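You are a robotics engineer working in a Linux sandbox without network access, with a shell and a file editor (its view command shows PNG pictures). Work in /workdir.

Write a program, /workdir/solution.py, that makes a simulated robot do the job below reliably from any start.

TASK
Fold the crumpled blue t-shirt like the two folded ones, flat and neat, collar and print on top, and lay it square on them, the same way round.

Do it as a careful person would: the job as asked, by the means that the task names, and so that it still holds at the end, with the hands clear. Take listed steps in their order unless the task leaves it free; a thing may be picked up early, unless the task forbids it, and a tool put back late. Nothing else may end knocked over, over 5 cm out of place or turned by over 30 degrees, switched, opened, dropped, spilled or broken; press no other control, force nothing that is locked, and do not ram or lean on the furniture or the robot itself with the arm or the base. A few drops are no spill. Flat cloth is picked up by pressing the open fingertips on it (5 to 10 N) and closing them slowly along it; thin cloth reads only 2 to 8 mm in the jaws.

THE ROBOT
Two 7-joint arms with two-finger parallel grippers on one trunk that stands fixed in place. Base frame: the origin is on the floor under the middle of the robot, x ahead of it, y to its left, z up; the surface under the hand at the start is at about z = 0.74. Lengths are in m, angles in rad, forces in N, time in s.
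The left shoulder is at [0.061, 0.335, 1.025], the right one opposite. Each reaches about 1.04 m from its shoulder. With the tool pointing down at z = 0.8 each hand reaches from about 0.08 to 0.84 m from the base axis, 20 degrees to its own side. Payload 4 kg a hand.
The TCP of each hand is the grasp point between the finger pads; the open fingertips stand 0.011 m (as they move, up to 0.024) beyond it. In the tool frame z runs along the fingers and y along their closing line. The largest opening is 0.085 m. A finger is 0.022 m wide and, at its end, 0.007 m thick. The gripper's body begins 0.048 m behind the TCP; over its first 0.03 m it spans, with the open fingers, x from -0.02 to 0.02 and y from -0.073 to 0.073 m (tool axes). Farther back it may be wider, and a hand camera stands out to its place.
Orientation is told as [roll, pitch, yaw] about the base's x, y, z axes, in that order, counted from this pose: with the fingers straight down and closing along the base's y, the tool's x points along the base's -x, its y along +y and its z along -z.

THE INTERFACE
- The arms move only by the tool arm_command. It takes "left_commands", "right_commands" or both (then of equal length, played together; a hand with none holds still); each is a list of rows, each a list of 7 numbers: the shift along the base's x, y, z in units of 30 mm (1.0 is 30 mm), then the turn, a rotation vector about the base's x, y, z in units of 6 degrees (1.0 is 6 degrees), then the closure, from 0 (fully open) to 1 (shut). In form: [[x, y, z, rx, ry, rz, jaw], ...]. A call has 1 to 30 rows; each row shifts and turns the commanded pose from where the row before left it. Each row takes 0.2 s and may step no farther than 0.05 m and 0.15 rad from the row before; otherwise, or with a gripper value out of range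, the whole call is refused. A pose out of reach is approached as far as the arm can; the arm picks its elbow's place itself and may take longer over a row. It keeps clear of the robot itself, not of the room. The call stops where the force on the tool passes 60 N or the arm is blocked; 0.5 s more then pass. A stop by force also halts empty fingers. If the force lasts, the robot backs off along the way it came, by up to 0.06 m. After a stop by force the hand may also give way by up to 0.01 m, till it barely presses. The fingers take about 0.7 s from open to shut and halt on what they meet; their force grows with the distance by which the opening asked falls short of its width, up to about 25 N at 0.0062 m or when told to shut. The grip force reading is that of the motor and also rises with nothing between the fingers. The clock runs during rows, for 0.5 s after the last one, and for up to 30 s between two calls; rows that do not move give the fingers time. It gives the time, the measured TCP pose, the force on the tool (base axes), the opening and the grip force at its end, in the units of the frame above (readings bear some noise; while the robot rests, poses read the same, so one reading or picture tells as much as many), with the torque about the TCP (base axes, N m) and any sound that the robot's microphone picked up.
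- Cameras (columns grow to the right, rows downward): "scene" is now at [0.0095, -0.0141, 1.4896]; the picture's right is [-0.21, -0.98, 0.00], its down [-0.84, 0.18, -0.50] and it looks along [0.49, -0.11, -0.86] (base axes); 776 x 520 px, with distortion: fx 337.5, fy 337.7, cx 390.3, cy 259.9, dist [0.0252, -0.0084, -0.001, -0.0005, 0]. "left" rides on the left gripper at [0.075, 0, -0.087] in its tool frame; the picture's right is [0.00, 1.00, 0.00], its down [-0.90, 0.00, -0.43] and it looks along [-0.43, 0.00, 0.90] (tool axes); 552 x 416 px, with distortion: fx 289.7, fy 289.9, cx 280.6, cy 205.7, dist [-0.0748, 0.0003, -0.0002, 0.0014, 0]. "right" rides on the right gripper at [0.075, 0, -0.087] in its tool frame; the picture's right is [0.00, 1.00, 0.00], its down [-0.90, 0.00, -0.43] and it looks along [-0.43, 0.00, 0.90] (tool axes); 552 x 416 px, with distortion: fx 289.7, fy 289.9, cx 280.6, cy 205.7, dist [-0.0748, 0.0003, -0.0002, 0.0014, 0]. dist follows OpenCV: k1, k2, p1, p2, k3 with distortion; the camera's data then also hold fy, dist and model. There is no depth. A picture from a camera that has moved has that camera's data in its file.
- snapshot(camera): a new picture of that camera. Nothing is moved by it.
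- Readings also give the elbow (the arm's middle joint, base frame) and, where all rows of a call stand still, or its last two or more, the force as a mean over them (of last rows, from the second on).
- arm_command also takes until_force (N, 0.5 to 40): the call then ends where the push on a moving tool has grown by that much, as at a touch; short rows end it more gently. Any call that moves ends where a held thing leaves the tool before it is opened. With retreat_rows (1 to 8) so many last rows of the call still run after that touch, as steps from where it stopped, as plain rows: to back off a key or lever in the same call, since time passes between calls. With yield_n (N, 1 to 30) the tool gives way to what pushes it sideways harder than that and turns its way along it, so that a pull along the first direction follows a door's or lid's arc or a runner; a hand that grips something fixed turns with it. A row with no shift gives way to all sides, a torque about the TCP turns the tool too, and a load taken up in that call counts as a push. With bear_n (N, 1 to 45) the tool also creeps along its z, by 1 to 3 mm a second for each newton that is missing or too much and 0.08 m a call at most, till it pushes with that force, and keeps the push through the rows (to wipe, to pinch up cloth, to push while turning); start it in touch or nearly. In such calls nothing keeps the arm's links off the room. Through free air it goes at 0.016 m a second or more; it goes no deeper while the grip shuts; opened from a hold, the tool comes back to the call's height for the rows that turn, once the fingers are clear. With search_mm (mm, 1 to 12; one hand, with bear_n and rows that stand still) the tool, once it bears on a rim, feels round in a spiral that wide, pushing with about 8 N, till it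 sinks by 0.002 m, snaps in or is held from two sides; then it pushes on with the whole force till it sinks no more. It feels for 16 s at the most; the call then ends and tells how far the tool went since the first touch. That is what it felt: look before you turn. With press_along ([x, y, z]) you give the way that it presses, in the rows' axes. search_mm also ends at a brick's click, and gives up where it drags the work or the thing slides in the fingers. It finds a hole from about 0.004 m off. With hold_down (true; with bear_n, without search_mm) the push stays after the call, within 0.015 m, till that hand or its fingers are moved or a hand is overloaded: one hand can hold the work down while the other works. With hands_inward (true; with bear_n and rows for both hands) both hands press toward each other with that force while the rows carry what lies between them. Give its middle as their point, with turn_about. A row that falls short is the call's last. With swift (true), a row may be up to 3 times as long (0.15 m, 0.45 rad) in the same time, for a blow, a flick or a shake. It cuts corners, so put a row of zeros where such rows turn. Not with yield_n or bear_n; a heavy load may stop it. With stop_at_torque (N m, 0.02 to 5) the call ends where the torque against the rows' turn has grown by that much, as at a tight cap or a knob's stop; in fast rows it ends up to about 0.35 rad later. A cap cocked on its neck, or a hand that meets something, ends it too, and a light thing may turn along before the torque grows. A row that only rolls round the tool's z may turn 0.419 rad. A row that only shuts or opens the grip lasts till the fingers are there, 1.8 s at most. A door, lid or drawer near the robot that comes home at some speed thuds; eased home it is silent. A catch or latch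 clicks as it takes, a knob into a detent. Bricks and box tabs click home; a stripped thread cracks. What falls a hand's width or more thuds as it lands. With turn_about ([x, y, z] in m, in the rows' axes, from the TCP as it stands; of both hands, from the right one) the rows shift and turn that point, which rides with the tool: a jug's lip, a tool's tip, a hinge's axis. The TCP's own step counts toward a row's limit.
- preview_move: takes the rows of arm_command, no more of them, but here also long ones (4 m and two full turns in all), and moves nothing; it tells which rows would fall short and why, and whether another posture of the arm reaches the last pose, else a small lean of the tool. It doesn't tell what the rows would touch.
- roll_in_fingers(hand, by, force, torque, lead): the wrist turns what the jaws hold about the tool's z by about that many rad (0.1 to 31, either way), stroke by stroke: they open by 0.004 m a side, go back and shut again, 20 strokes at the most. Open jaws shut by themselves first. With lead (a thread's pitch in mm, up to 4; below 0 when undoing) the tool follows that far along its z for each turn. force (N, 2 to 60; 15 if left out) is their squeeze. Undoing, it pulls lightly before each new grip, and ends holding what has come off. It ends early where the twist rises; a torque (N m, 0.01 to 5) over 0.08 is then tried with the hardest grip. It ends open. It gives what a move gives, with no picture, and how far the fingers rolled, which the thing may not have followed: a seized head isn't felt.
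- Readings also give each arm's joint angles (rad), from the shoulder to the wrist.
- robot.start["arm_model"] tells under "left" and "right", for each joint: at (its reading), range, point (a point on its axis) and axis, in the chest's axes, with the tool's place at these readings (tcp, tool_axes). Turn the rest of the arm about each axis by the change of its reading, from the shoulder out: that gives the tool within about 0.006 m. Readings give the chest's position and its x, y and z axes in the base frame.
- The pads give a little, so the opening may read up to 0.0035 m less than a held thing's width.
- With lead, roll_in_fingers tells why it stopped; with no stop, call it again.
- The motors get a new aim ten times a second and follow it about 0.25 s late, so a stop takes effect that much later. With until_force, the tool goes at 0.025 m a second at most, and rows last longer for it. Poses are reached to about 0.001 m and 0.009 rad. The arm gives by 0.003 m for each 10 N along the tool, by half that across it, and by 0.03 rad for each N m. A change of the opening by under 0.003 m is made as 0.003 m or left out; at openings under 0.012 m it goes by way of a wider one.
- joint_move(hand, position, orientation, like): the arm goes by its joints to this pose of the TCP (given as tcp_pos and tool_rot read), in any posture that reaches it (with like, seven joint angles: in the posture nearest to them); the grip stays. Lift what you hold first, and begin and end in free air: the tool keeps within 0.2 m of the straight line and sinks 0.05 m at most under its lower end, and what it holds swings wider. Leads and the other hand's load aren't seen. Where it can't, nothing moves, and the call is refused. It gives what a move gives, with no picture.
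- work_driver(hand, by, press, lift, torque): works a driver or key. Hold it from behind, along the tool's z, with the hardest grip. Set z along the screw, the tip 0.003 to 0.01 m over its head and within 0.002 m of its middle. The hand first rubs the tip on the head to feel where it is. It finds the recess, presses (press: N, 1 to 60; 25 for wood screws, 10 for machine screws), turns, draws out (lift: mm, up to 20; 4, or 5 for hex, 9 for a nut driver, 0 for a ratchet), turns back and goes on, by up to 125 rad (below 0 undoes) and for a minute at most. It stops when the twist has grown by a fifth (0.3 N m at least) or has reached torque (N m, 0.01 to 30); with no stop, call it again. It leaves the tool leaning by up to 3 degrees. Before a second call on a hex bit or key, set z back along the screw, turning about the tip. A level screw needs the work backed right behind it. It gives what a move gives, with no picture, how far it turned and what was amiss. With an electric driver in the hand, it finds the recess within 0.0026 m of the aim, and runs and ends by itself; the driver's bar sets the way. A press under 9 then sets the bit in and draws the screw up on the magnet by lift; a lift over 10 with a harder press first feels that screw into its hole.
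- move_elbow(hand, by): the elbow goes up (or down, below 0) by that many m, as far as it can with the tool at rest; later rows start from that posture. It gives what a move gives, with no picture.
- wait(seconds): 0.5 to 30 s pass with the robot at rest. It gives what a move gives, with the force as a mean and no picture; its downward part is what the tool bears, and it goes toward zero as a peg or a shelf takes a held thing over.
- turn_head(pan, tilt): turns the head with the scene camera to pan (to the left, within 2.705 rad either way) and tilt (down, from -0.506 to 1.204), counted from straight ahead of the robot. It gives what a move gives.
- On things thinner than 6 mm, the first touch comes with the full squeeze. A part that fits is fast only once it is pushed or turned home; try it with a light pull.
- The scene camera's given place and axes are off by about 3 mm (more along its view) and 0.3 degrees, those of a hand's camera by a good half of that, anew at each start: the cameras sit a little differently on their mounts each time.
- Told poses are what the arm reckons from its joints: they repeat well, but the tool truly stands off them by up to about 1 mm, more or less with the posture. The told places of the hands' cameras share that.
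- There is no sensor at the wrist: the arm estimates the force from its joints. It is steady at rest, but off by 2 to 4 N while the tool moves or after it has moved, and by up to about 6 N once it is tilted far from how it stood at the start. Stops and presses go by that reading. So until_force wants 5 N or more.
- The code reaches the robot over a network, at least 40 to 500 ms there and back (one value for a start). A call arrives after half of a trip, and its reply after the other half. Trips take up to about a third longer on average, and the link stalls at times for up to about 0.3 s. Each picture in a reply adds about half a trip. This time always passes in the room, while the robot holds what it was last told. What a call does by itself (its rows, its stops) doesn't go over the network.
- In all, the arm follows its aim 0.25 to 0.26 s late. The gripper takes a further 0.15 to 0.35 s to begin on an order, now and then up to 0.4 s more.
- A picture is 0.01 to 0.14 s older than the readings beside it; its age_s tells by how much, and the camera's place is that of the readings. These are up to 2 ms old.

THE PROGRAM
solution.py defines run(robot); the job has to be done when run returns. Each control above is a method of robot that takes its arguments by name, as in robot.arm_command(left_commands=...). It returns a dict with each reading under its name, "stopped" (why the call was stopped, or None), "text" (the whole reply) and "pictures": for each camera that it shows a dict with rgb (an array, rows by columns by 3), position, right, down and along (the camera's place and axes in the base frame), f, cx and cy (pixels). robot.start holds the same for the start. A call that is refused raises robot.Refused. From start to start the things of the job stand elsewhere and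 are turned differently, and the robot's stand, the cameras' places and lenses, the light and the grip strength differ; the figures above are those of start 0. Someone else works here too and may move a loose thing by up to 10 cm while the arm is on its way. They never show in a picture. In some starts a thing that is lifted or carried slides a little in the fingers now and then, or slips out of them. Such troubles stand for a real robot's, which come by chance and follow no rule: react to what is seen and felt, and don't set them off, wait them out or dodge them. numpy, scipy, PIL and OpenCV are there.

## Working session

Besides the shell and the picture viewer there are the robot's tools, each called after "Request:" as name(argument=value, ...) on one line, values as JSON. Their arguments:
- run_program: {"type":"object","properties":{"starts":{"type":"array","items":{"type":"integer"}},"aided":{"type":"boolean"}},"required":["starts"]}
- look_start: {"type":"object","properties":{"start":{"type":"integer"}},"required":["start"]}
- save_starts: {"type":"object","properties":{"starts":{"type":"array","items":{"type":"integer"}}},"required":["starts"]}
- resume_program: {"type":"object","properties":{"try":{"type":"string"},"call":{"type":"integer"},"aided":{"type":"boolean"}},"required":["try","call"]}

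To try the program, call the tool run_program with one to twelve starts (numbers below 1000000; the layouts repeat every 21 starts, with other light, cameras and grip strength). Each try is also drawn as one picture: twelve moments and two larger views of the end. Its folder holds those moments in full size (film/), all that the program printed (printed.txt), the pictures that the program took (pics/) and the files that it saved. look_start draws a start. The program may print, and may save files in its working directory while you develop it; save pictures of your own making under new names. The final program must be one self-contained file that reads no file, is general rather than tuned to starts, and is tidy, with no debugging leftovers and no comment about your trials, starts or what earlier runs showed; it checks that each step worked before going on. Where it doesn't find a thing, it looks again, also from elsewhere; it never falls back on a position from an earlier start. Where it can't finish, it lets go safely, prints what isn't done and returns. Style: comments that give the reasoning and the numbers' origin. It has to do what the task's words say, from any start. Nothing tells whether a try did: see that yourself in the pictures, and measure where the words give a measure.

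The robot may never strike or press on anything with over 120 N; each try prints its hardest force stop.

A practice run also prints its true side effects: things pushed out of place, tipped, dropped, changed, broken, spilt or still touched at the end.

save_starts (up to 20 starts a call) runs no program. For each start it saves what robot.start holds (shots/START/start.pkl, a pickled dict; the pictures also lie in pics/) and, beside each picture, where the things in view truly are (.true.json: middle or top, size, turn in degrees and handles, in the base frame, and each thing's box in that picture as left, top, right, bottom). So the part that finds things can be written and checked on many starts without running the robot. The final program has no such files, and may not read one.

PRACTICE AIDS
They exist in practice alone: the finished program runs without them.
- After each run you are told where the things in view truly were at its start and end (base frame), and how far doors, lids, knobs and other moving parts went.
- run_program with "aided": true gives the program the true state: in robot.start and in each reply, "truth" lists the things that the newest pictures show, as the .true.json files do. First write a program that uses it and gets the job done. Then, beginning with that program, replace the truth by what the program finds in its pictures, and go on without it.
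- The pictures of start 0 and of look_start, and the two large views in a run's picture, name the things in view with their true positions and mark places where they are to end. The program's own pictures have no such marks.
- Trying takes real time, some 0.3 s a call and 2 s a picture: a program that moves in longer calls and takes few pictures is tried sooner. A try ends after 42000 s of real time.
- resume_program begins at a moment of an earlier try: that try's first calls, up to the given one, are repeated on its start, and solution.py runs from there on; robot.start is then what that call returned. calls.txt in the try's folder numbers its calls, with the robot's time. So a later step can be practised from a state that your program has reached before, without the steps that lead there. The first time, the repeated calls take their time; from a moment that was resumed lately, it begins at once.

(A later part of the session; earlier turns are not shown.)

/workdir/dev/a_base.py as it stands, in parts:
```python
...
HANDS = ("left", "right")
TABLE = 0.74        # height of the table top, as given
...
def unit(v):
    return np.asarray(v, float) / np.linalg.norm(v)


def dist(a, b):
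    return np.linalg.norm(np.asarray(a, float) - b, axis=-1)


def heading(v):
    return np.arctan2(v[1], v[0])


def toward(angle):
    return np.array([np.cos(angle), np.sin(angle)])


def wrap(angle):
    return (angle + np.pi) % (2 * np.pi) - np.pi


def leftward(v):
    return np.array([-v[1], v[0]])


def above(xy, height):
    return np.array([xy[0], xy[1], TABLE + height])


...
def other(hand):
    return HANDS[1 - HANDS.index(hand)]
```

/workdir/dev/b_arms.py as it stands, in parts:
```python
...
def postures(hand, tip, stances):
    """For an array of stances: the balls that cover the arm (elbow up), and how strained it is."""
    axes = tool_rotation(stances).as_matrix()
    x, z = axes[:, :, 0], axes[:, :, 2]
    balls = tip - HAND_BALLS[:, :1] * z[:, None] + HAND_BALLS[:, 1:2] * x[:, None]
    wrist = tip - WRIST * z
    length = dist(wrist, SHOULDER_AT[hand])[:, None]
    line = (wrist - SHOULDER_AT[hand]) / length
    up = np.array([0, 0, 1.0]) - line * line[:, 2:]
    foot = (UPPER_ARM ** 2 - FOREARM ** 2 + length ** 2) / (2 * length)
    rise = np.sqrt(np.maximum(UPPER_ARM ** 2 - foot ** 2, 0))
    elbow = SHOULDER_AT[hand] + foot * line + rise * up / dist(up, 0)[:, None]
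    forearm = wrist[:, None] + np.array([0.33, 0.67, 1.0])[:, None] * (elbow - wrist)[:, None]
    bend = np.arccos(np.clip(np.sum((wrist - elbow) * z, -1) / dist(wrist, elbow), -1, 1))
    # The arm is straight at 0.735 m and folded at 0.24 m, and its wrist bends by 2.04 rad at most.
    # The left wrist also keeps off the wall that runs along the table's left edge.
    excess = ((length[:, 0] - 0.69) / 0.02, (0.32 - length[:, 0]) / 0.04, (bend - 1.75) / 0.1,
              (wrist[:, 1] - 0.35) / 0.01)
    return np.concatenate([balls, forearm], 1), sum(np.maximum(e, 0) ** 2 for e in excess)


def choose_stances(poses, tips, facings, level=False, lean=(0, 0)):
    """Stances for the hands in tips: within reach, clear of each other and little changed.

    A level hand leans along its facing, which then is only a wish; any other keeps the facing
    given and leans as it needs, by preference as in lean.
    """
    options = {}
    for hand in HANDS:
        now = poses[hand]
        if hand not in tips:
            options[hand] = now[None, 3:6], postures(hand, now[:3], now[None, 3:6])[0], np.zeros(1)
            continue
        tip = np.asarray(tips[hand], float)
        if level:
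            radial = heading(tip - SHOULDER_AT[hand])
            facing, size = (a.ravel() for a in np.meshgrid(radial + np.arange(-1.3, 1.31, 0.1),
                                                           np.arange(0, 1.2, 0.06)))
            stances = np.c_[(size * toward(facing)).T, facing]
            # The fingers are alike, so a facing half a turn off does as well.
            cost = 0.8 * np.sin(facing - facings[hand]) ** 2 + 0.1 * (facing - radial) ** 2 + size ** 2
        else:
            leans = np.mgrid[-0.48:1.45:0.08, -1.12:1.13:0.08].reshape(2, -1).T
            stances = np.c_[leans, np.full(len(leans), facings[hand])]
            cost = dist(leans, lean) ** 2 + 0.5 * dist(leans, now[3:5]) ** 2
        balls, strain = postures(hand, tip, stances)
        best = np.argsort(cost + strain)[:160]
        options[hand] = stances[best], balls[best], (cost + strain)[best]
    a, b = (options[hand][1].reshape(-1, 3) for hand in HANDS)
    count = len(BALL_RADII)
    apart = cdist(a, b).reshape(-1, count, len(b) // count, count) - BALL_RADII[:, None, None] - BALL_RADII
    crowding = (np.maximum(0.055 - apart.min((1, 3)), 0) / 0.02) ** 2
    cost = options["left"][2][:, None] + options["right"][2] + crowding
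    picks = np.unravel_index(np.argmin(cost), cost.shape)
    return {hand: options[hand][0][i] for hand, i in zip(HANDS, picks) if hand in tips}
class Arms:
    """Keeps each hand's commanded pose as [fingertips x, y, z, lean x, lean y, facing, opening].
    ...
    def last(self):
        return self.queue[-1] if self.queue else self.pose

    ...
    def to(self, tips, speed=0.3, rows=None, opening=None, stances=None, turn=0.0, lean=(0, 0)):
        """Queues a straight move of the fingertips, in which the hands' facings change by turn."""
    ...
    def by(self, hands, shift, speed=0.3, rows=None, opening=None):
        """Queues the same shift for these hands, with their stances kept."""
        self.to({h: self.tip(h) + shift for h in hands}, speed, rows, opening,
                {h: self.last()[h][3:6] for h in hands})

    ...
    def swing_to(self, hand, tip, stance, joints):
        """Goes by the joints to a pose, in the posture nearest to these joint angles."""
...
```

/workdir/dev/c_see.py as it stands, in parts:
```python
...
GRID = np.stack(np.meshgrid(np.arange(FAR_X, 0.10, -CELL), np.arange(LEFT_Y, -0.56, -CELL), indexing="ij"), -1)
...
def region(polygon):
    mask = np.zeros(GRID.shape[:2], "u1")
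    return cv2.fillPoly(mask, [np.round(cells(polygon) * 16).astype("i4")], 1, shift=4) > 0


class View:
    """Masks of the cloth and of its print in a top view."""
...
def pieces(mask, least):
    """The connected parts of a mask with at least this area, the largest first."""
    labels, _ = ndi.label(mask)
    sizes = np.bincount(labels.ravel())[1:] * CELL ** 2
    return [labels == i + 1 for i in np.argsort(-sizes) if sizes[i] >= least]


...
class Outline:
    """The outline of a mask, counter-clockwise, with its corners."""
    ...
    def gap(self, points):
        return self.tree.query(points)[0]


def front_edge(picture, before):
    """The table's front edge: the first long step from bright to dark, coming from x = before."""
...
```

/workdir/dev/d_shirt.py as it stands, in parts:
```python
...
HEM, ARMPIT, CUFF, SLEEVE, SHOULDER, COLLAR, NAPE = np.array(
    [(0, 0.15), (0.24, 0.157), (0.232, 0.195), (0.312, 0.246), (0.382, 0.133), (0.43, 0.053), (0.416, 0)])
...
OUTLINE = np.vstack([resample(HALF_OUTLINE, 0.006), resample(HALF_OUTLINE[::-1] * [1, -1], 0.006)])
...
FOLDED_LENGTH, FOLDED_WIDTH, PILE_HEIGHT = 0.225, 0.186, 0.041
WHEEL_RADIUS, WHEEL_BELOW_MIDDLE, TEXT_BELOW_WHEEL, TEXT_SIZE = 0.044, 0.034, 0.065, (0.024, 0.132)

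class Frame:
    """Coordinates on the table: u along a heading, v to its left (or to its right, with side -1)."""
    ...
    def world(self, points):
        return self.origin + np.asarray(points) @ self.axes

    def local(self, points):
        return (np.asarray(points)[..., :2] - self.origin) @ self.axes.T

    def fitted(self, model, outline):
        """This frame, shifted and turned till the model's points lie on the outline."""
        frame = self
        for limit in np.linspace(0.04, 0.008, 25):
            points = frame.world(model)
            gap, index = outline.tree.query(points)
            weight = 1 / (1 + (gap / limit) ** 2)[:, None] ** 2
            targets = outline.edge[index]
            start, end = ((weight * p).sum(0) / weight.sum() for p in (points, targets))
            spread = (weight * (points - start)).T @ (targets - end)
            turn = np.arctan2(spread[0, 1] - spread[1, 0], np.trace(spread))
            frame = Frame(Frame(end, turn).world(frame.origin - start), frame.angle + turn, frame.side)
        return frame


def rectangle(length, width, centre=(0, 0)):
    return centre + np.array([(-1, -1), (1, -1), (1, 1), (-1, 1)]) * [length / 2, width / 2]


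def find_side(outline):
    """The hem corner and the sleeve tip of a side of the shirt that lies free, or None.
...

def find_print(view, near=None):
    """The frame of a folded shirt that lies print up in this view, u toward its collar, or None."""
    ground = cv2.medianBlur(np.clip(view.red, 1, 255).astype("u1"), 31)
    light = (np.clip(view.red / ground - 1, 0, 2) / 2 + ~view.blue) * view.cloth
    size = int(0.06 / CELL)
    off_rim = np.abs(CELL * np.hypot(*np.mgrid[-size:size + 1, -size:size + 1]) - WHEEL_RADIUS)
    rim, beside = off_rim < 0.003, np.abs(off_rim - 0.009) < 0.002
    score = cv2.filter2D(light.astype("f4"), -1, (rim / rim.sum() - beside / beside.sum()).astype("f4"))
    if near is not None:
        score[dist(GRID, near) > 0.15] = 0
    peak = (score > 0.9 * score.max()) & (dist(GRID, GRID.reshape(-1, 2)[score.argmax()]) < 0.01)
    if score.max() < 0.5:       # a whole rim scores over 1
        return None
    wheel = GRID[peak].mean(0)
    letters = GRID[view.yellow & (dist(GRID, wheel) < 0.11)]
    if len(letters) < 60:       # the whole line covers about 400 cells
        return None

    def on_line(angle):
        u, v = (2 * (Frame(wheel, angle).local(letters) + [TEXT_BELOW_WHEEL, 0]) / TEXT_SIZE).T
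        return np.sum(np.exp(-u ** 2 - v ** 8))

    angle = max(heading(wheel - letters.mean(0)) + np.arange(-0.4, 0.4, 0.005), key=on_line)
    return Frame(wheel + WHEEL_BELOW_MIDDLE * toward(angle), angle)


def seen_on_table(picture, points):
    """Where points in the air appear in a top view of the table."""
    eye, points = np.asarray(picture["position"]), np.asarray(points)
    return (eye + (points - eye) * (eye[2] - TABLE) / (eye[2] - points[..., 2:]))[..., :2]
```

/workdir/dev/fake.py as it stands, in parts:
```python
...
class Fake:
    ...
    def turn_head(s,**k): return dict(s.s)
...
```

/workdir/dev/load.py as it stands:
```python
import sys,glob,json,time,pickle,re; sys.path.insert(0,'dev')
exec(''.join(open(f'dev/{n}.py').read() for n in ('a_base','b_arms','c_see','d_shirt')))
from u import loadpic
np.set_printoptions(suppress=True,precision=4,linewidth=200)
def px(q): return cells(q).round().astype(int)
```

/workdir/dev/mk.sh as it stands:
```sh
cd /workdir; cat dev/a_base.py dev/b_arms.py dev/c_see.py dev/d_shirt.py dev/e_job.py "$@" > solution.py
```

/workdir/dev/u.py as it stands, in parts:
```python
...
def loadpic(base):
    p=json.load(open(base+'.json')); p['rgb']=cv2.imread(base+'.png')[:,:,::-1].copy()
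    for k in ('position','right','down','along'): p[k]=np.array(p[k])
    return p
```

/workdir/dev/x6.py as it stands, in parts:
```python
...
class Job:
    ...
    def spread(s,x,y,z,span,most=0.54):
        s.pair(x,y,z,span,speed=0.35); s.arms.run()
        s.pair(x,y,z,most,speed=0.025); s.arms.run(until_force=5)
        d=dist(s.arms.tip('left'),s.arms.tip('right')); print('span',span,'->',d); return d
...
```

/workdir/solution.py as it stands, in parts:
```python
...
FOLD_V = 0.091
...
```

View /workdir/dev/m.jpg

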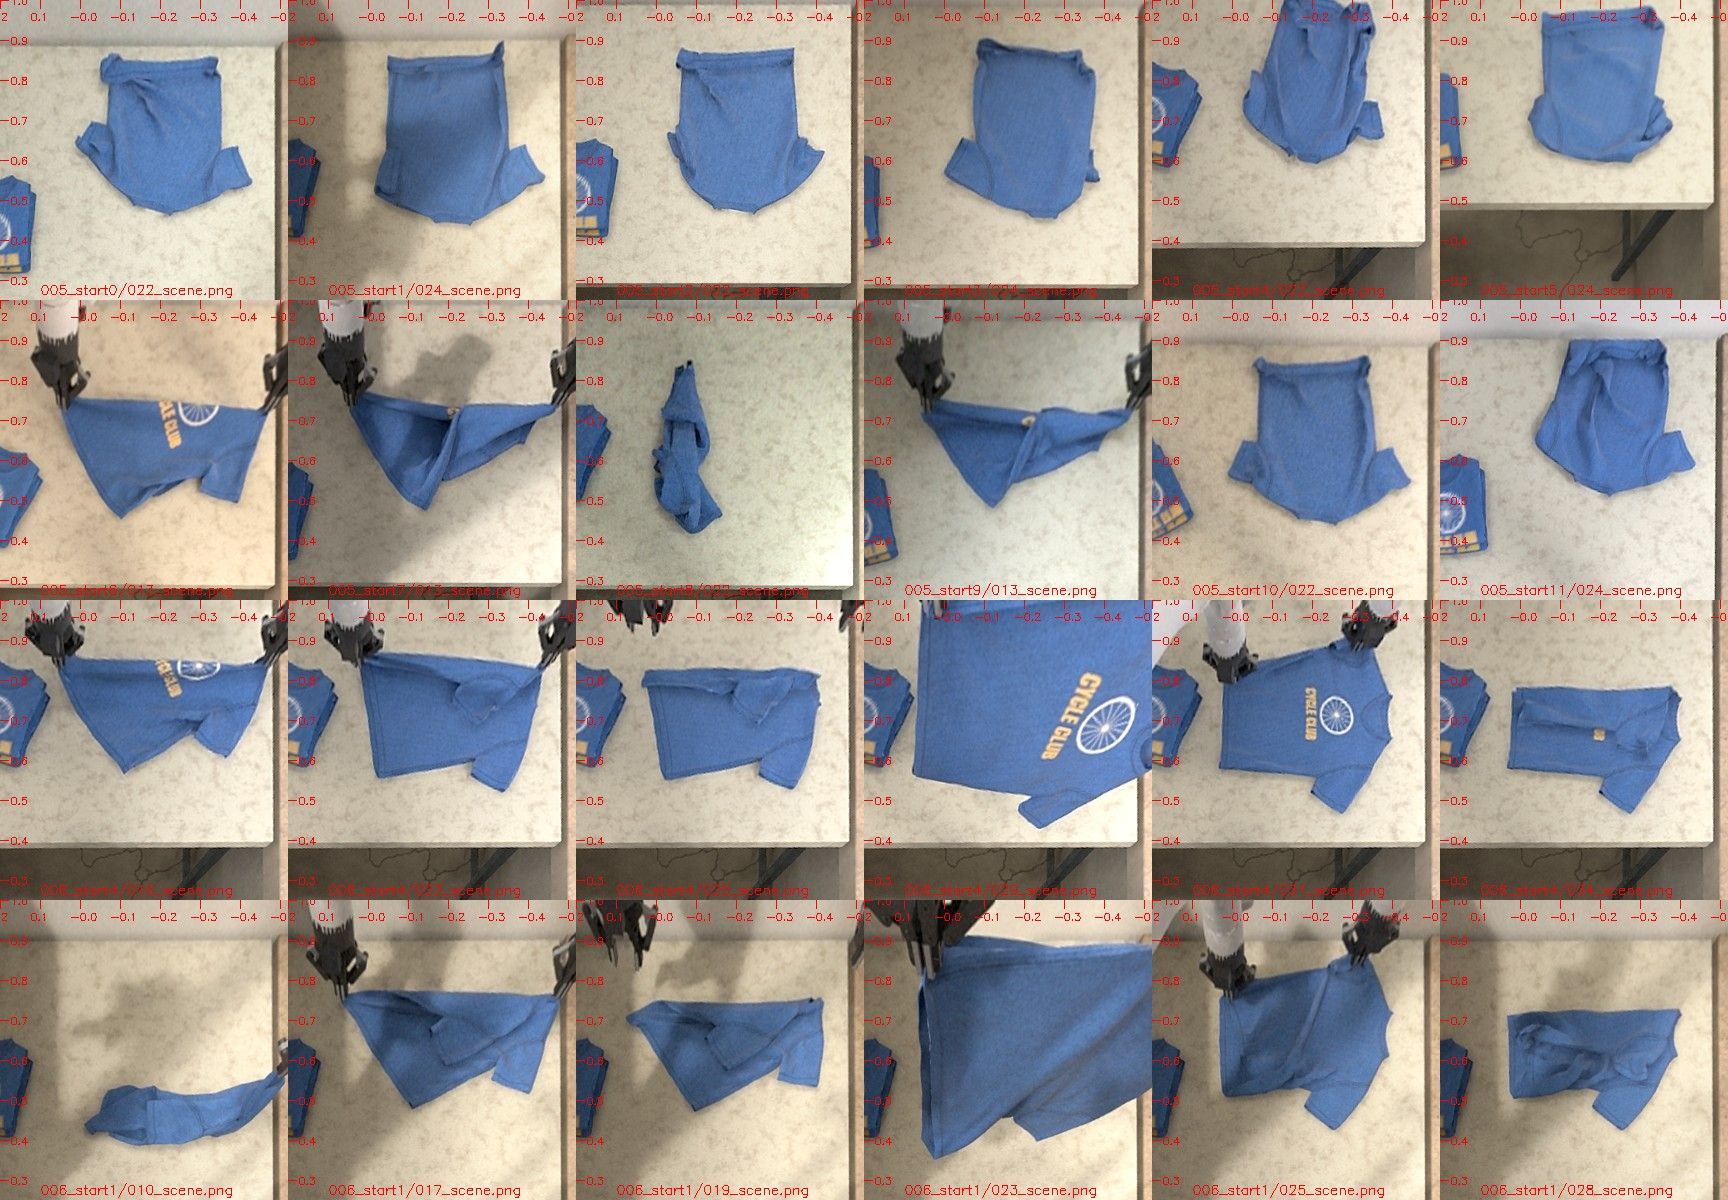

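```bash
cd /workdir; cp dev/e_job.py dev/old_e_job_007.py; python3 - <<'E'
import re
p='dev/b_arms.py'; s=open(p).read()
s=s.replace('''def choose_stances(poses, tips, facings, level=False, lean=(0, 0)):
    """Stances for the hands in tips: within reach, clear of each other and little changed.

    A level hand leans along its facing, which then is only a wish; any other keeps the facing
    given and leans as it needs, by preference as in lean.
    """''','''def choose_stances(poses, tips, facings, level=0.0, lean=(0, 0)):
    """Stances for the hands in tips: within reach, clear of each other and little changed.

    With level, a hand leans along its facing, which then is a wish of that weight. Without, it
    keeps the facing given and leans as it needs, by preference as in lean.
    """''')
s=s.replace('''radial + np.arange(-1.3, 1.31, 0.1),
                                                           np.arange(0, 1.2, 0.06)))''','''radial + np.arange(-1.9, 1.91, 0.06),
                                                           np.arange(-0.36, 1.2, 0.06)))''')
s=s.replace("cost = 0.8 * np.sin(facing - facings[hand]) ** 2 + 0.1 * (facing - radial) ** 2 + size ** 2","cost = level * np.sin(facing - facings[hand]) ** 2 + 0.1 * (facing - radial) ** 2 + size ** 2")
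s=s.replace("best = np.argsort(cost + strain)[:160]","best = np.argsort(cost + strain)[:240]")
s=s.replace("(wrist[:, 1] - 0.35) / 0.01)","(wrist[:, 1] - 0.26) / 0.03)")
open(p,'w').write(s)

p='dev/d_shirt.py'; s=open(p).read()
s=s.replace('''    def fitted(self, model, outline):
        """This frame, shifted and turned till the model's points lie on the outline."""''','''    def fitted(self, model, outline, turning=True):
        """This frame, shifted and turned till the model's points lie on the outline."""''')
s=s.replace("turn = np.arctan2(spread[0, 1] - spread[1, 0], np.trace(spread))","turn = np.arctan2(spread[0, 1] - spread[1, 0], np.trace(spread)) if turning else 0.0")
s=s.replace('''def find_print(view, near=None):
    """The frame of a folded shirt that lies print up in this view, u toward its collar, or None."""''','''def find_print(view, within=True):
    """The frame of a print whose wheel lies in this mask: from its hub toward the collar; or None."""''')
s=s.replace('''    if near is not None:
        score[dist(GRID, near) > 0.15] = 0
''','''    score *= within
''')
s=s.replace("    return Frame(wheel + WHEEL_BELOW_MIDDLE * toward(angle), angle)\n","    return Frame(wheel, angle)\n")
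s=s.replace("WHEEL_RADIUS, WHEEL_BELOW_MIDDLE, TEXT_BELOW_WHEEL, TEXT_SIZE = 0.044, 0.034, 0.065, (0.024, 0.132)","WHEEL_RADIUS, WHEEL_U, WHEEL_BELOW_MIDDLE = 0.044, 0.283, 0.034\nTEXT_BELOW_WHEEL, TEXT_SIZE = 0.065, (0.024, 0.132)\nFOLD_V = FOLDED_WIDTH / 2")
s=s.replace('''def seen_on_table(''','''def find_pile(picture, within=True):
    """The frame of the pile, from its middle toward its collar, or None."""
    badge = find_print(View(picture, PILE_HEIGHT), within)
    return badge and Frame(badge.world((WHEEL_BELOW_MIDDLE, 0)), badge.angle)


def reach(points, axis, sign, at):
    """How far these points go along +-u or +-v, within 0.015 m of a value of the other coordinate."""
    return sign * np.max(sign * points[np.abs(points[:, 1 - axis] - at) < 0.015, axis], initial=-1)


def find_body(view, outline):
    """The frame of a shirt that lies smooth and print up, and how many sides are folded under.

    Its v points to the side to be folded next. (None, None) for a shirt that lies in any other way.
    """
    badge = find_print(view, outline.mask)
    if badge is None:
        return None, None
    frame = Frame(badge.world((-WHEEL_U, 0)), badge.angle)
    v = frame.local(outline.edge)[:, 1]
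    folded = [side for side in (1, -1) if np.max(side * v) < SHOULDER[1]]
    side = -folded[0] if len(folded) == 1 else -np.sign(frame.axes[1, 0])
    u, v = OUTLINE.T
    # Of a shirt that is not yet folded only the part that is pinched next has to lie well.
    model = (OUTLINE[(v > -0.06) & (v < 0.16)], np.c_[u, np.maximum(v, -FOLD_V)][v < 0.16],
             np.c_[u, np.clip(v, -FOLD_V, FOLD_V)])[len(folded)]
    frame = Frame(frame.origin, frame.angle, side).fitted(model, outline)
    gaps = outline.gap(frame.world(model))
    print("body", len(folded), frame.origin, round(np.degrees(frame.angle), 1), "gaps", np.percentile(gaps, [50, 90, 100]),
          "wheel", frame.local(badge.origin), round(np.degrees(wrap(badge.angle - frame.angle)), 1), "area", round(outline.area, 4))
    if gaps.max() > 0.025 or (not folded and outline.area < 0.11):
        return None, None
    return frame, len(folded)


def seen_on_table(''')
open(p,'w').write(s)
E
cat > dev/e_job.py <<'E'

# ---------------------------------------------------------------- the job

PARK = {"left": np.array([0.42, 0.22, 1.12]), "right": np.array([0.40, -0.45, 1.10])}
PARK_JOINTS = {"left": [0.8, 0.1, 0.6, 1.9, 0, 1.2, 0], "right": [-0.6, 0.1, -0.5, 1.9, 0, 1.2, 0]}
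PINCH_GAP = 0.04
INSET = 0.015
MIDDLE_Y = -0.21


class Setback(Exception):
    """A step did not come out as it should."""


class Job:
    def __init__(self, robot):
        self.robot, self.arms = robot, Arms(robot)
        self.pile = self.front = self.picture = self.view = None

    # ------------------------------------------------------------ looking

    def snapshot(self, camera="scene"):
        self.picture = self.robot.snapshot(camera=camera)["pictures"][camera]
        return self.picture

    def survey(self):
        for hand in ("right", "left"):
            self.arms.swing_to(hand, PARK[hand], [0.25, 0, 0], PARK_JOINTS[hand])
        self.robot.turn_head(pan=-0.2, tilt=0.85)
        self.pile = find_pile(self.snapshot())
        self.front = front_edge(self.picture, self.pile.origin[0])
        print("pile", self.pile.origin, np.degrees(self.pile.angle), "front", self.front)

    def look(self, fresh=True, height=0.005):
        if fresh:
            self.snapshot()
        self.view = View(self.picture, height)
        corners = self.pile.world(rectangle(FOLDED_LENGTH + 0.02, FOLDED_WIDTH + 0.03))
        box = np.vstack([corners, seen_on_table(self.picture, [above(c, PILE_HEIGHT) for c in corners])])
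        hidden = region(cv2.convexHull(box.astype("f4"))[:, 0])
        parts = pieces(self.view.cloth & ~hidden & (GRID[..., 1] > -0.53), 0.004)
        if not parts:
            raise Setback("the shirt is not in sight")
        return Outline(parts[0])

    # ------------------------------------------------------------ gripping

    def holding(self):
        return [h for h in HANDS if self.arms.pose[h][6] == 0 and self.arms.opening(h) > 0.0008]

    def play(self, hands=()):
        done = self.arms.run()
        if not done:
            raise Setback("a move was cut short")
        if not set(hands) <= set(self.holding()):
            raise Setback("the cloth is not in the fingers")

    def pinch(self, spots, facings, weight=0.8, drift=(0, 0), gap=PINCH_GAP, depth=0.002):
        arms = self.arms
        stances = choose_stances(arms.last(), {h: above(spots[h], 0) for h in spots}, facings, level=weight)

        def step(height, part=0.0, **how):
            arms.to({h: above(spots[h] + part * np.asarray(drift), height + 0.010 * np.sin(dist(stances[h][:2], 0)))
                     for h in spots}, stances=stances, **how)

        step(0.06, speed=0.6, opening=gap)
        step(0.011, rows=1)
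        step(-depth, rows=1)
        step(-depth - 0.001, rows=1)
        for k, opening in enumerate(np.linspace(gap, 0.013, 4)[1:]):
            step(-depth + 0.001 * (-1) ** k, k / 3, rows=1, opening=opening)
        step(-depth, 1, rows=1, opening=0.0)
        arms.by(spots, 0, rows=1)
        self.play(spots)

    def pinch_corners(self, corners):
        self.pinch({h: c.point + INSET * c.inward for h, c in corners.items()},
                   {h: heading(c.inward) for h, c in corners.items()})

    def pinch_line(self, ends, **how):
        """Pinches a ridge along the line between two points; gives the hand that has the first."""
        first = "left" if ends[0][1] > ends[1][1] else "right"
        self.pinch({first: ends[0], other(first): ends[1]}, dict.fromkeys(HANDS, heading(ends[1] - ends[0])), 6, **how)
        return first

    def let_go(self, hands, away=(0, 0), gap=PINCH_GAP):
        self.arms.by(hands, 0, rows=1, opening=gap)
        self.arms.by(hands, np.r_[away, 0.03], rows=1)
        self.arms.by(hands, np.r_[away, 0.06], rows=1)

    def put_down(self, hands):
        arms = self.arms
        if hands:
            arms.to({h: above(arms.tip(h), min(arms.tip(h)[2] - TABLE, 0.025)) for h in hands})
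            self.let_go(hands)

    def park(self, hands=HANDS):
        self.arms.to({h: PARK[h] for h in hands}, 0.6, stances={h: [0.25, 0, 0] for h in hands})

    def span(self):
        return dist(self.arms.tip("left"), self.arms.tip("right"))

    def carry(self, middle, height, span, angle=np.pi / 2, **how):
        """Takes both hands to a level line of this heading (right to left); they turn with it."""
        turn = wrap(angle - heading(self.arms.tip("left") - self.arms.tip("right")))
        self.arms.to({h: above(middle + side * span / 2 * toward(angle), height) for h, side in zip(HANDS, (1, -1))},
                     turn=turn, **how)

    def clear(self):
        arms = self.arms
        held = self.holding()
        if held and max(arms.tip(h)[2] for h in held) > TABLE + 0.1:
            shift = np.array([self.front + 0.3, MIDDLE_Y]) - np.mean([arms.tip(h)[:2] for h in held], 0)
            arms.to({h: above(arms.tip(h)[:2] + shift, arms.tip(h)[2] - TABLE) for h in held})
        self.put_down(held)
        arms.by(HANDS, [0, 0, 0.05], opening=PINCH_GAP)
        self.park()
        arms.run()

    # ------------------------------------------------------------ spreading

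    def take_ends(self, shirt):
        arms = self.arms
        tip = min(shirt.corners(widest=3), key=lambda c: c.angle)
        self.pinch({"right": tip.point + INSET * tip.inward}, {"right": 0.0})
        x = max(self.front + 0.17, 0.45)
        arms.by(["right"], [0, 0, 0.1])
        arms.to({"right": (x, -0.03, TABLE + 0.51)}, 0.4, turn=-arms.last()["right"][5])
        arms.by(["right"], [0, -0.01, -0.01], rows=1)
        arms.to({"right": (x, -0.12, TABLE + 0.40)}, 0.4)
        arms.to({"right": (x, -0.41, TABLE + 0.16)}, 0.4)
        self.play(["right"])
        cloth = self.look().points
        end = cloth[np.argmax(cloth[:, 1])]
        inward = unit(cloth[dist(cloth, end) < 0.03].mean(0) - end)
        self.pinch({"left": end + INSET * inward}, {"left": 0.0})

    def stretch_and_lay(self):
        start = np.array([max(self.front + 0.05, 0.36), -0.2])
        self.carry(start, 0.42, min(self.span() + 0.01, 0.5), speed=0.35)
        self.play(HANDS)
        self.carry(start, 0.42, 0.54, speed=0.05)
        self.arms.run(until_force=5)
        span = self.span() - 0.015
        print("span", span)
        drop = np.clip(0.79 - span, 0.3, 0.42)
        self.carry(start + [0.01, 0], drop, span)
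        self.carry(start + [drop + 0.03, 0], 0.04, span)
        self.play(HANDS)

    def open_up(self, shirt):
        self.take_ends(shirt)
        self.stretch_and_lay()
        for hand in HANDS:
            if find_side(self.look()):
                break
            self.put_down([hand])
            self.play()
            self.pinch_corners({hand: min(self.look().corners(), key=lambda c: c.point[0])})
            self.stretch_and_lay()
        self.put_down(HANDS)
        self.play()

    def lay_by_side(self, shirt, hem, sleeve):
        hem_hand = "left" if hem.point[1] > sleeve.point[1] else "right"
        print_up = (self.view.yellow & shirt.mask).sum() > 100
        self.pinch_corners({hem_hand: hem, other(hem_hand): sleeve})
        left, right = (self.arms.tip(h)[:2] for h in HANDS)
        outward = np.sign(leftward(left - right) @ (shirt.centre - right))
        way = outward if print_up else -outward
        print("side lay", way, "yellow", (self.view.yellow & shirt.mask).sum(), "span", self.span())
        y = MIDDLE_Y + (0.015 if hem_hand == "left" else -0.015)
        near = np.clip(self.front - 0.02, 0.33, 0.44) if way < 0 else np.clip(self.front - 0.02, 0.31, 0.5)
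        start, end = ((near, y), (near + 0.51, y))[::int(way)]
        span = np.clip(self.span(), 0.295, 0.31)
        self.arms.by(HANDS, [0, 0, 0.1])
        self.carry(start + np.array([0.04 * way, 0]), 0.33, span) if way > 0 else None
        self.carry(start, 0.49, span)
        self.carry(start + np.array([0.01 * way, 0]), 0.47, span, rows=2)
        self.carry(end, 0.015, span)
        self.play(HANDS)
        self.let_go(HANDS)
        self.park()
        self.play()

    # ------------------------------------------------------------ folding

    def fold_line(self, frame, shirt):
        """The ends of the next side fold, by the nearest features: the hem's corner and the collar."""
        u, v = OUTLINE.T
        hem = frame.fitted(OUTLINE[(u < 0.1) & (v > 0.03)], shirt, turning=False)
        neck = frame.fitted(OUTLINE[(u > 0.3) & (v > -0.075) & (v < 0.11)], shirt, turning=False)
        ends = np.array([hem.world((0.013, FOLD_V)), neck.world((0.385, FOLD_V))])
        print("fold line", frame.local(ends).ravel())
        return ends

    def fold_first_side(self, frame, shirt):
        self.pinch_line(self.fold_line(frame, shirt))
        left, right = (self.arms.tip(h)[:2] for h in HANDS)
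        way = np.sign(leftward(left - right) @ (shirt.centre - right))
        span = max(self.span() + 0.003, 0.365)
        y = MIDDLE_Y + 0.02 * np.sign(-frame.axes[0, 1])
        end = np.array([max(self.front + 0.045, 0.44) + (0.35 if way > 0 else 0), y])
        self.arms.by(HANDS, [0, 0, 0.05])
        for back, height, speed in ((0.40, 0.36, 0.3), (0.385, 0.34, 0.07), (0.10, 0.06, 0.25), (0.04, 0.03, 0.2), (0, 0.012, 0.15)):
            self.carry(end - [way * back, 0], height, span, speed=speed, lean=(-0.6 * way, 0))
        self.play(HANDS)
        self.let_go(HANDS, (0.02 * way, 0), 0.03)
        self.park()
        self.play()

    def fold_second_side(self, frame, shirt):
        arms, cloth = self.arms, frame.local(shirt.points)
        ends = frame.local(self.fold_line(frame, shirt))
        edge = np.array([reach(cloth, 1, -1, u) for u in (0.03, 0.12, 0.2, 0.28, 0.36)])
        print("first fold edge", edge)
        ends[:, 1] = (ends[:, 1] + edge[[0, -1]] + FOLDED_WIDTH) / 2
        ends, inward = frame.world(ends), -frame.axes[1]
        hem_hand = self.pinch_line(ends, drift=0.016 * inward)
        home = {hem_hand: ends[0] + 0.02 * inward, other(hem_hand): ends[1] + 0.02 * inward}
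        for hem, neck, speed in (((0.03, 0.04), (0.03, 0.05), 0.2), ((0.135, 0.11), (0.19, 0.178), 0.2), ((0.135, 0.108), (0.19, 0.176), 0.01),
                                 ((0.095, 0.055), (0.10, 0.065), 0.2), ((0.04, 0.032), (0.04, 0.034), 0.15), ((0, 0.012), (0, 0.016), 0.12)):
            arms.to({h: above(home[h] + back * inward, height)
                     for h, (back, height) in ((hem_hand, hem), (other(hem_hand), neck))}, speed)
        self.play(HANDS)
        self.let_go(HANDS)
        self.park()
        self.play()

    def halve_and_stack(self, frame, shirt):
        arms, cloth = self.arms, frame.local(shirt.points)
        self.pile = pile = find_pile(self.picture, dist(GRID, self.pile.origin) < 0.15) or self.pile
        sides = np.array([[reach(cloth, 1, s, u) for u in (0.03, 0.12, 0.2, 0.28, 0.36)] for s in (1, -1)])
        print("strip", sides.ravel(), cloth[:, 0].min(), cloth[:, 0].max())
        u = cloth[:, 0].max() - FOLDED_LENGTH
        left = frame.side * frame.axes[1]
        ends = sorted(frame.world([(u, sides[0, 2] - 0.018), (u, sides[1, 2] + 0.018)]), key=lambda p: -p @ left)
        self.pinch(dict(zip(HANDS, ends)), dict.fromkeys(HANDS, frame.angle + np.pi / 2), 4, gap=0.045, depth=0.001)
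        span, middle = self.span(), np.mean(ends, 0)
        self.carry(middle, 0.27, span, frame.angle + np.pi / 2, speed=0.2)
        final = pile.angle + np.pi / 2
        turn = wrap(pile.angle - frame.angle)
        start = pile.world((FOLDED_LENGTH / 2 + 0.02, 0))
        for part in (0.33, 0.67, 1):
            self.carry(middle + part * (start - middle), 0.29, span, final - (1 - part) * turn, speed=0.25, lean=0.5 * part * pile.axes[0])
            if part < 1: self.play(HANDS)
        self.play(HANDS)
        self.snapshot()
        for u, height, lean, speed in ((FOLDED_LENGTH - 0.01, 0.2, 0.6, 0.12), (0.05, 0.04, 0.7, 0.15), (0.018, 0.016, 0.7, 0.1)):
            self.carry(pile.world((u - FOLDED_LENGTH / 2, 0)), PILE_HEIGHT + height, span, final, speed=speed, lean=lean * pile.axes[0])
        self.play(HANDS)
        self.snapshot()
        self.let_go(HANDS, -0.03 * pile.axes[0], 0.03)
        self.park()
        self.play()
        self.snapshot()
        self.peek(pile.origin)

    def peek(self, at):
        self.arms.to({"left": above(at - [0.1, 0.03], 0.28)}, 0.6, stances={"left": [0.44, 0, 0]}, opening=0.07)
        self.arms.run()
        self.robot.snapshot(camera="left")

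    def work(self):
        self.survey()
        shirt, lays = self.look(fresh=False), 0
        for _ in range(8):
            try:
                frame, folded = find_body(self.view, shirt)
                side = find_side(shirt)
                if folded == 2:
                    return self.halve_and_stack(frame, shirt)
                if frame:
                    (self.fold_first_side, self.fold_second_side)[folded](frame, shirt)
                elif side and lays < 3:
                    lays += 1
                    self.lay_by_side(shirt, *side)
                else:
                    lays = 0
                    self.open_up(shirt)
            except Setback as trouble:
                print("Setback:", trouble)
                self.clear()
            shirt = self.look()


def run(robot):
    Job(robot).work()
E
cat > dev/y_air.py <<'E'

def run(robot):
    """Rehearsal in the air with an imagined shirt."""
    global TABLE
    job = Job(robot); job.survey()
    TABLE += 0.075
    job.holding = lambda: list(HANDS)
    job.snapshot = lambda: None
    job.peek = lambda at: None
    job.view = job.view or View(job.picture, 0)
    u, v = OUTLINE.T
    def make(frame, lo, hi): return Outline(region(frame.world(np.c_[u, np.clip(v, lo, hi)])))
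    def attempt(name, f, *a):
        print('=====', name)
        try: f(*a)
        except Setback as e:
            print('SETBACK', e); job.arms.by(HANDS, [0, 0, 0.05], opening=0.04); job.park(); job.arms.run()
    for sgn in (1, -1):
        ang = -sgn * np.pi / 2
        x = np.clip(job.front - 0.02, 0.33, 0.44) + 0.2
        fr = Frame((x + 0.08, MIDDLE_Y + sgn * 0.2), ang - sgn * 0.3, -sgn)
        sh = make(fr, -1, 1)
        if sgn > 0:
            job.view.yellow[:] = True
            attempt('side', job.lay_by_side, sh, *find_side(sh))
        fr = Frame((x - 0.04, MIDDLE_Y + sgn * 0.23), ang + sgn * 0.3, -sgn)
        attempt('first', job.fold_first_side, fr, make(fr, -1, 1))
        fr = Frame((max(job.front + 0.045, 0.44) - 0.018 + FOLD_V, MIDDLE_Y + sgn * 0.22), ang, sgn)
        attempt('second', job.fold_second_side, fr, make(fr, -FOLD_V, 1))
        attempt('stack', job.halve_and_stack, fr, make(fr, -FOLD_V, FOLD_V))
E
cat dev/mk.sh; sh dev/mk.sh dev/y_air.py dev/z_debug.py; python3 dev/fake.py 5 runs/007_start5/pics/006_scene.png | grep -v '^\s*$' | cut -c1-150 | sed 's/ F .*//' | head -90
```

```text
cd /workdir; cat dev/a_base.py dev/b_arms.py dev/c_see.py dev/d_shirt.py dev/e_job.py "$@" > solution.py
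#1 [0s t=0.0] joint_move swing_to<survey  
     l [0.512 0.183 0.998] face 3.14 z 0.00,0.00
     r [ 0.4  -0.45  1.1 ] face -0.00 z 0.25,-0.00
#2 [0s t=0.0] joint_move swing_to<survey  
     l [0.42 0.22 1.12] face -0.00 z 0.25,-0.00
     r [ 0.4  -0.45  1.1 ] face -0.00 z 0.25,-0.00
#3 [0s t=0.0] turn_head survey  
#4 [0s t=0.0] snapshot snapshot<survey  
pile [0.683 0.244] 6.950533955447639 front 0.49599999999999933
===== side
#5 [1s t=3.4] arm_command play<pinch<pinch_corners 12 
     l [0.584 0.02  0.813] face -1.06 z -0.00,-0.00
     r [ 0.41  -0.236  0.813] face -0.00 z 0.00,-0.00
side lay -1.0 yellow 35465 span 0.30919362608785067
#6 [2s t=10.0] arm_command play<lay_by_side<attempt 28 
     l [ 0.44 -0.04  0.83] face -0.45 z 0.46,-0.15
     r [ 0.44 -0.35  0.83] face 0.58 z 0.24,0.00
#7 [2s t=12.2] arm_command play<lay_by_side<attempt 6 
     l [0.42 0.22 1.12] face 0.00 z 0.25,-0.00
     r [ 0.4  -0.45  1.1 ] face 0.00 z 0.25,0.00
===== first
fold line [0.013 0.093 0.385 0.093]
#8 [2s t=15.8] arm_command play<pinch<pinch_line 13 
     l [ 0.515 -0.02   0.813] face -1.24 z -0.00,-0.00
     r [ 0.625 -0.375  0.813] face -1.25 z 0.00,0.00
#9 [3s t=22.2] arm_command play<fold_first_side<attempt 27 
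     l [ 0.541 -0.003  0.827] face -1.54 z 0.60,-0.00
     r [ 0.541 -0.377  0.827] face -1.55 z 0.53,-0.00
#10 [3s t=25.0] arm_command play<fold_first_side<attempt 9 
     l [0.42 0.22 1.12] face -0.00 z 0.25,-0.00
     r [ 0.4  -0.45  1.1 ] face 0.00 z 0.25,-0.00
===== second
fold line [0.013 0.093 0.385 0.092]
first fold edge [-0.094 -0.094 -0.094 -0.094 -0.094]
#11 [4s t=28.8] arm_command play<pinch<pinch_line 14 
     l [ 0.693 -0.003  0.816] face -1.48 z 0.03,-0.29
     r [ 0.692 -0.375  0.813] face -1.54 z -0.00,0.00
#12 [5s t=33.6] arm_command play<fold_second_side<attempt 19 
     l [ 0.689 -0.003  0.827] face -1.48 z 0.08,-0.08
     r [ 0.688 -0.375  0.831] face -1.54 z -0.00,0.00
#13 [5s t=36.4] arm_command play<fold_second_side<attempt 9 
     l [0.42 0.22 1.12] face 0.00 z 0.25,-0.00
     r [ 0.4  -0.45  1.1 ] face 0.00 z 0.25,-0.00
===== stack
strip [ 0.092  0.092  0.092  0.092  0.092 -0.094 -0.094 -0.094 -0.094 -0.094] 4.383333698940701e-16 0.4300000000000008
#14 [6s t=40.0] arm_command play<pinch<halve_and_stack 13 
     l [ 0.69  -0.195  0.818] face -0.50 z 0.36,-0.20
     r [ 0.54  -0.195  0.821] face -0.12 z 0.65,-0.08
#15 [6s t=43.4] arm_command play<halve_and_stack<attempt 12 
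     l [ 0.744 -0.005  1.105] face -0.04 z 0.37,-0.45
     r [ 0.617 -0.085  1.105] face 0.44 z 0.24,0.08
#16 [6s t=45.4] arm_command play<halve_and_stack<attempt 5 
     l [0.78  0.178 1.105] face 0.57 z 0.46,-0.15
     r [0.717 0.042 1.105] face 0.95 z 0.46,0.23
#17 [6s t=47.6] arm_command play<halve_and_stack<attempt 6 
     l [0.805 0.335 1.105] face 1.09 z 0.53,0.23
     r [0.823 0.186 1.105] face 1.27 z 0.60,0.60
#18 [7s t=51.4] arm_command play<halve_and_stack<attempt 14 
     l [0.58  0.307 0.872] face 1.05 z 0.66,0.15
     r [0.598 0.158 0.872] face 1.49 z 0.38,0.38
#19 [7s t=54.2] arm_command play<halve_and_stack<attempt 9 
     l [0.42 0.22 1.12] face -0.00 z 0.25,-0.00
     r [ 0.4  -0.45  1.1 ] face 0.00 z 0.25,-0.00
===== first
fold line [0.013 0.092 0.385 0.093]
#20 [7s t=58.2] arm_command play<pinch<pinch_line 15 
     l [ 0.625 -0.045  0.814] face -1.83 z -0.02,-0.06
     r [ 0.516 -0.4    0.813] face 1.26 z 0.00,-0.00
#21 [7s t=64.4] arm_command play<fold_first_side<attempt 26 
     l [ 0.541 -0.043  0.827] face -1.52 z 0.60,-0.00
     r [ 0.541 -0.417  0.827] face 1.55 z 0.53,-0.00
#22 [7s t=67.2] arm_command play<fold_first_side<attempt 9 
     l [0.42 0.22 1.12] face -0.00 z 0.25,0.00
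     r [ 0.4  -0.45  1.1 ] face -0.00 z 0.25,-0.00
===== second
fold line [0.013 0.093 0.385 0.093]
first fold edge [-0.094 -0.094 -0.094 -0.094 -0.094]
#23 [8s t=71.0] arm_command play<pinch<pinch_line 14 
     l [ 0.693 -0.045  0.817] face -1.53 z 0.02,-0.41
     r [ 0.692 -0.417  0.813] face -1.55 z -0.00,-0.00
#24 [8s t=75.8] arm_command play<fold_second_side<attempt 19 
     l [ 0.689 -0.045  0.831] face -1.52 z 0.16,-0.08
     r [ 0.688 -0.417  0.827] face -1.55 z -0.00,-0.00
#25 [8s t=78.6] arm_command play<fold_second_side<attempt 9 
     l [0.42 0.22 1.12] face -0.00 z 0.25,0.00
     r [ 0.4  -0.45  1.1 ] face -0.00 z 0.25,-0.00
===== stack
strip [ 0.092  0.092  0.092  0.092  0.092 -0.094 -0.094 -0.094 -0.094 -0.094] -8.3842310842486e-16 0.42999999999999955
#26 [9s t=82.2] arm_command play<pinch<halve_and_stack 13 
     l [ 0.54  -0.225  0.819] face -0.00 z 0.46,-0.00
```

```bash
cd /workdir; python3 - <<'E'
exec(open('dev/load.py').read())
for k in range(20):
    p=loadpic(f'shots/{k}/pics/000_scene'); t=json.load(open(f'shots/{k}/pics/000_scene.true.json'))
    t=t if isinstance(t,list) else t.get('things',t)
    if k==0: print([ (x['name'], list(x)) for x in t][:4])
    f=find_pile(p)
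    print(k, f and (f.origin, round(np.degrees(f.angle))), f and front_edge(p,f.origin[0]))
E
```

```text
[('blue t-shirt', ['name', 'centre', 'corners', 'top_z', 'own_corners', 'lies_open', 'neck', 'box']), ('folded blue t-shirt', ['name', 'centre', 'size', 'yaw', 'tilt', 'foot_top_z', 'box']), ('folded blue t-shirt', ['name', 'centre', 'size', 'yaw', 'tilt', 'foot_top_z', 'box'])]
0 (array([0.436 , 0.2109]), -1) 0.18799999999999906
1 (array([0.5341, 0.229 ]), -11) 0.19999999999999907
2 (array([0.5252, 0.1998]), -5) 0.29399999999999915
3 (array([0.491 , 0.2548]), 3) 0.28999999999999915
4 (array([0.7109, 0.1932]), -20) 0.39599999999999924
5 (array([0.6831, 0.2448]), 7) 0.49599999999999933
6 (array([0.5179, 0.2167]), -25) 0.28999999999999915
7 (array([0.4744, 0.2469]), -10) 0.29599999999999915
8 (array([0.6268, 0.2309]), -21) 0.28999999999999915
9 (array([0.4458, 0.2271]), 13) 0.2459999999999991
10 (array([0.5136, 0.2252]), 29) 0.18999999999999906
11 (array([0.4788, 0.1785]), 6) 0.19999999999999907
12 (array([0.493 , 0.2585]), 3) 0.2459999999999991
13 (array([0.5709, 0.1907]), 20) 0.29799999999999915
14 (array([0.5942, 0.2533]), -9) 0.29999999999999916
15 (array([0.5267, 0.2087]), -7) 0.19599999999999906
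16 (array([0.6835, 0.1963]), -25) 0.39399999999999924
17 (array([0.5222, 0.2294]), 22) 0.28799999999999915
18 (array([0.3959, 0.2113]), 25) 0.19399999999999906
19 (array([0.6245, 0.2041]), -30) 0.39399999999999924
```

Request:
run_program(starts=[5,18,19,12], aided=true)

```text
start 5: the program ran to its end; ended at 63 s after 20 calls; force stops 0; side effects: none; picture: runs/008_start5/film.png
truly, at the start (base frame, m): blue t-shirt middle [0.681, -0.101, 0.765], its own corners (two of the hem, then the upper outer ends) [[0.62, -0.13, 0.742], [0.69, -0.124, 0.767], [0.628, -0.037, 0.741], [0.693, -0.18, 0.741]], the middle of its top edge [0.716, -0.006, 0.741], 20% lying open; folded blue t-shirt middle [0.685, 0.242, 0.771], turned -82.0 degrees; folded blue t-shirt middle [0.687, 0.239, 0.75], turned -84.0 degrees; hub axle middle [0.225, -0.58, 0.833], turned 180.0 degrees
truly, at the end (base frame, m): blue t-shirt middle [0.681, -0.101, 0.765], its own corners (two of the hem, then the upper outer ends) [[0.62, -0.13, 0.742], [0.69, -0.124, 0.767], [0.628, -0.037, 0.741], [0.693, -0.18, 0.741]], the middle of its top edge [0.716, -0.006, 0.741], 20% lying open; folded blue t-shirt middle [0.685, 0.242, 0.771], turned -82.0 degrees; folded blue t-shirt middle [0.687, 0.239, 0.75], turned -84.0 degrees

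start 18: the program ran to its end; ended at 143 s after 32 calls; force stops 0; side effects: none; picture: runs/008_start18/film.png
truly, at the start (base frame, m): blue t-shirt middle [0.357, -0.097, 0.765], its own corners (two of the hem, then the upper outer ends) [[0.293, -0.12, 0.742], [0.363, -0.121, 0.767], [0.31, -0.028, 0.741], [0.361, -0.177, 0.741]], the middle of its top edge [0.401, -0.006, 0.741], 21% lying open; folded blue t-shirt middle [0.398, 0.209, 0.771], turned -64.0 degrees; folded blue t-shirt middle [0.4, 0.198, 0.75], turned -66.0 degrees
truly, at the end (base frame, m): blue t-shirt middle [0.357, -0.097, 0.765], its own corners (two of the hem, then the upper outer ends) [[0.293, -0.12, 0.742], [0.363, -0.121, 0.767], [0.31, -0.028, 0.741], [0.361, -0.177, 0.741]], the middle of its top edge [0.401, -0.006, 0.741], 21% lying open; folded blue t-shirt middle [0.398, 0.209, 0.771], turned -64.0 degrees; folded blue t-shirt middle [0.4, 0.198, 0.75], turned -66.0 degrees

start 19: the program ran to its end; ended at 64 s after 20 calls; force stops 0; side effects: none; picture: runs/008_start19/film.png
truly, at the start (base frame, m): blue t-shirt middle [0.585, -0.103, 0.765], its own corners (two of the hem, then the upper outer ends) [[0.52, -0.123, 0.742], [0.59, -0.127, 0.767], [0.54, -0.032, 0.741], [0.586, -0.183, 0.741]], the middle of its top edge [0.632, -0.014, 0.741], 21% lying open; folded blue t-shirt middle [0.626, 0.205, 0.771], turned -118.0 degrees; folded blue t-shirt middle [0.619, 0.203, 0.75], turned -121.0 degrees
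truly, at the end (base frame, m): blue t-shirt middle [0.585, -0.103, 0.765], its own corners (two of the hem, then the upper outer ends) [[0.52, -0.123, 0.742], [0.59, -0.127, 0.767], [0.54, -0.032, 0.741], [0.586, -0.183, 0.741]], the middle of its top edge [0.632, -0.014, 0.741], 21% lying open; folded blue t-shirt middle [0.626, 0.205, 0.771], turned -118.0 degrees; folded blue t-shirt middle [0.619, 0.203, 0.75], turned -121.0 degrees

start 12: the program ran to its end; ended at 102 s after 26 calls; force stops 0; side effects: none; picture: runs/008_start12/film.png
truly, at the start (base frame, m): blue t-shirt middle [0.504, -0.079, 0.765], its own corners (two of the hem, then the upper outer ends) [[0.439, -0.094, 0.742], [0.508, -0.104, 0.767], [0.466, -0.005, 0.741], [0.499, -0.159, 0.741]], the middle of its top edge [0.559, 0.006, 0.741], 21% lying open; folded blue t-shirt middle [0.491, 0.255, 0.771], turned -87.0 degrees; folded blue t-shirt middle [0.492, 0.248, 0.75], turned -89.0 degrees
truly, at the end (base frame, m): blue t-shirt middle [0.504, -0.079, 0.765], its own corners (two of the hem, then the upper outer ends) [[0.439, -0.094, 0.742], [0.508, -0.104, 0.767], [0.466, -0.005, 0.741], [0.499, -0.159, 0.741]], the middle of its top edge [0.559, 0.006, 0.741], 21% lying open; folded blue t-shirt middle [0.491, 0.255, 0.771], turned -87.0 degrees; folded blue t-shirt middle [0.492, 0.248, 0.75], turned -89.0 degrees
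```

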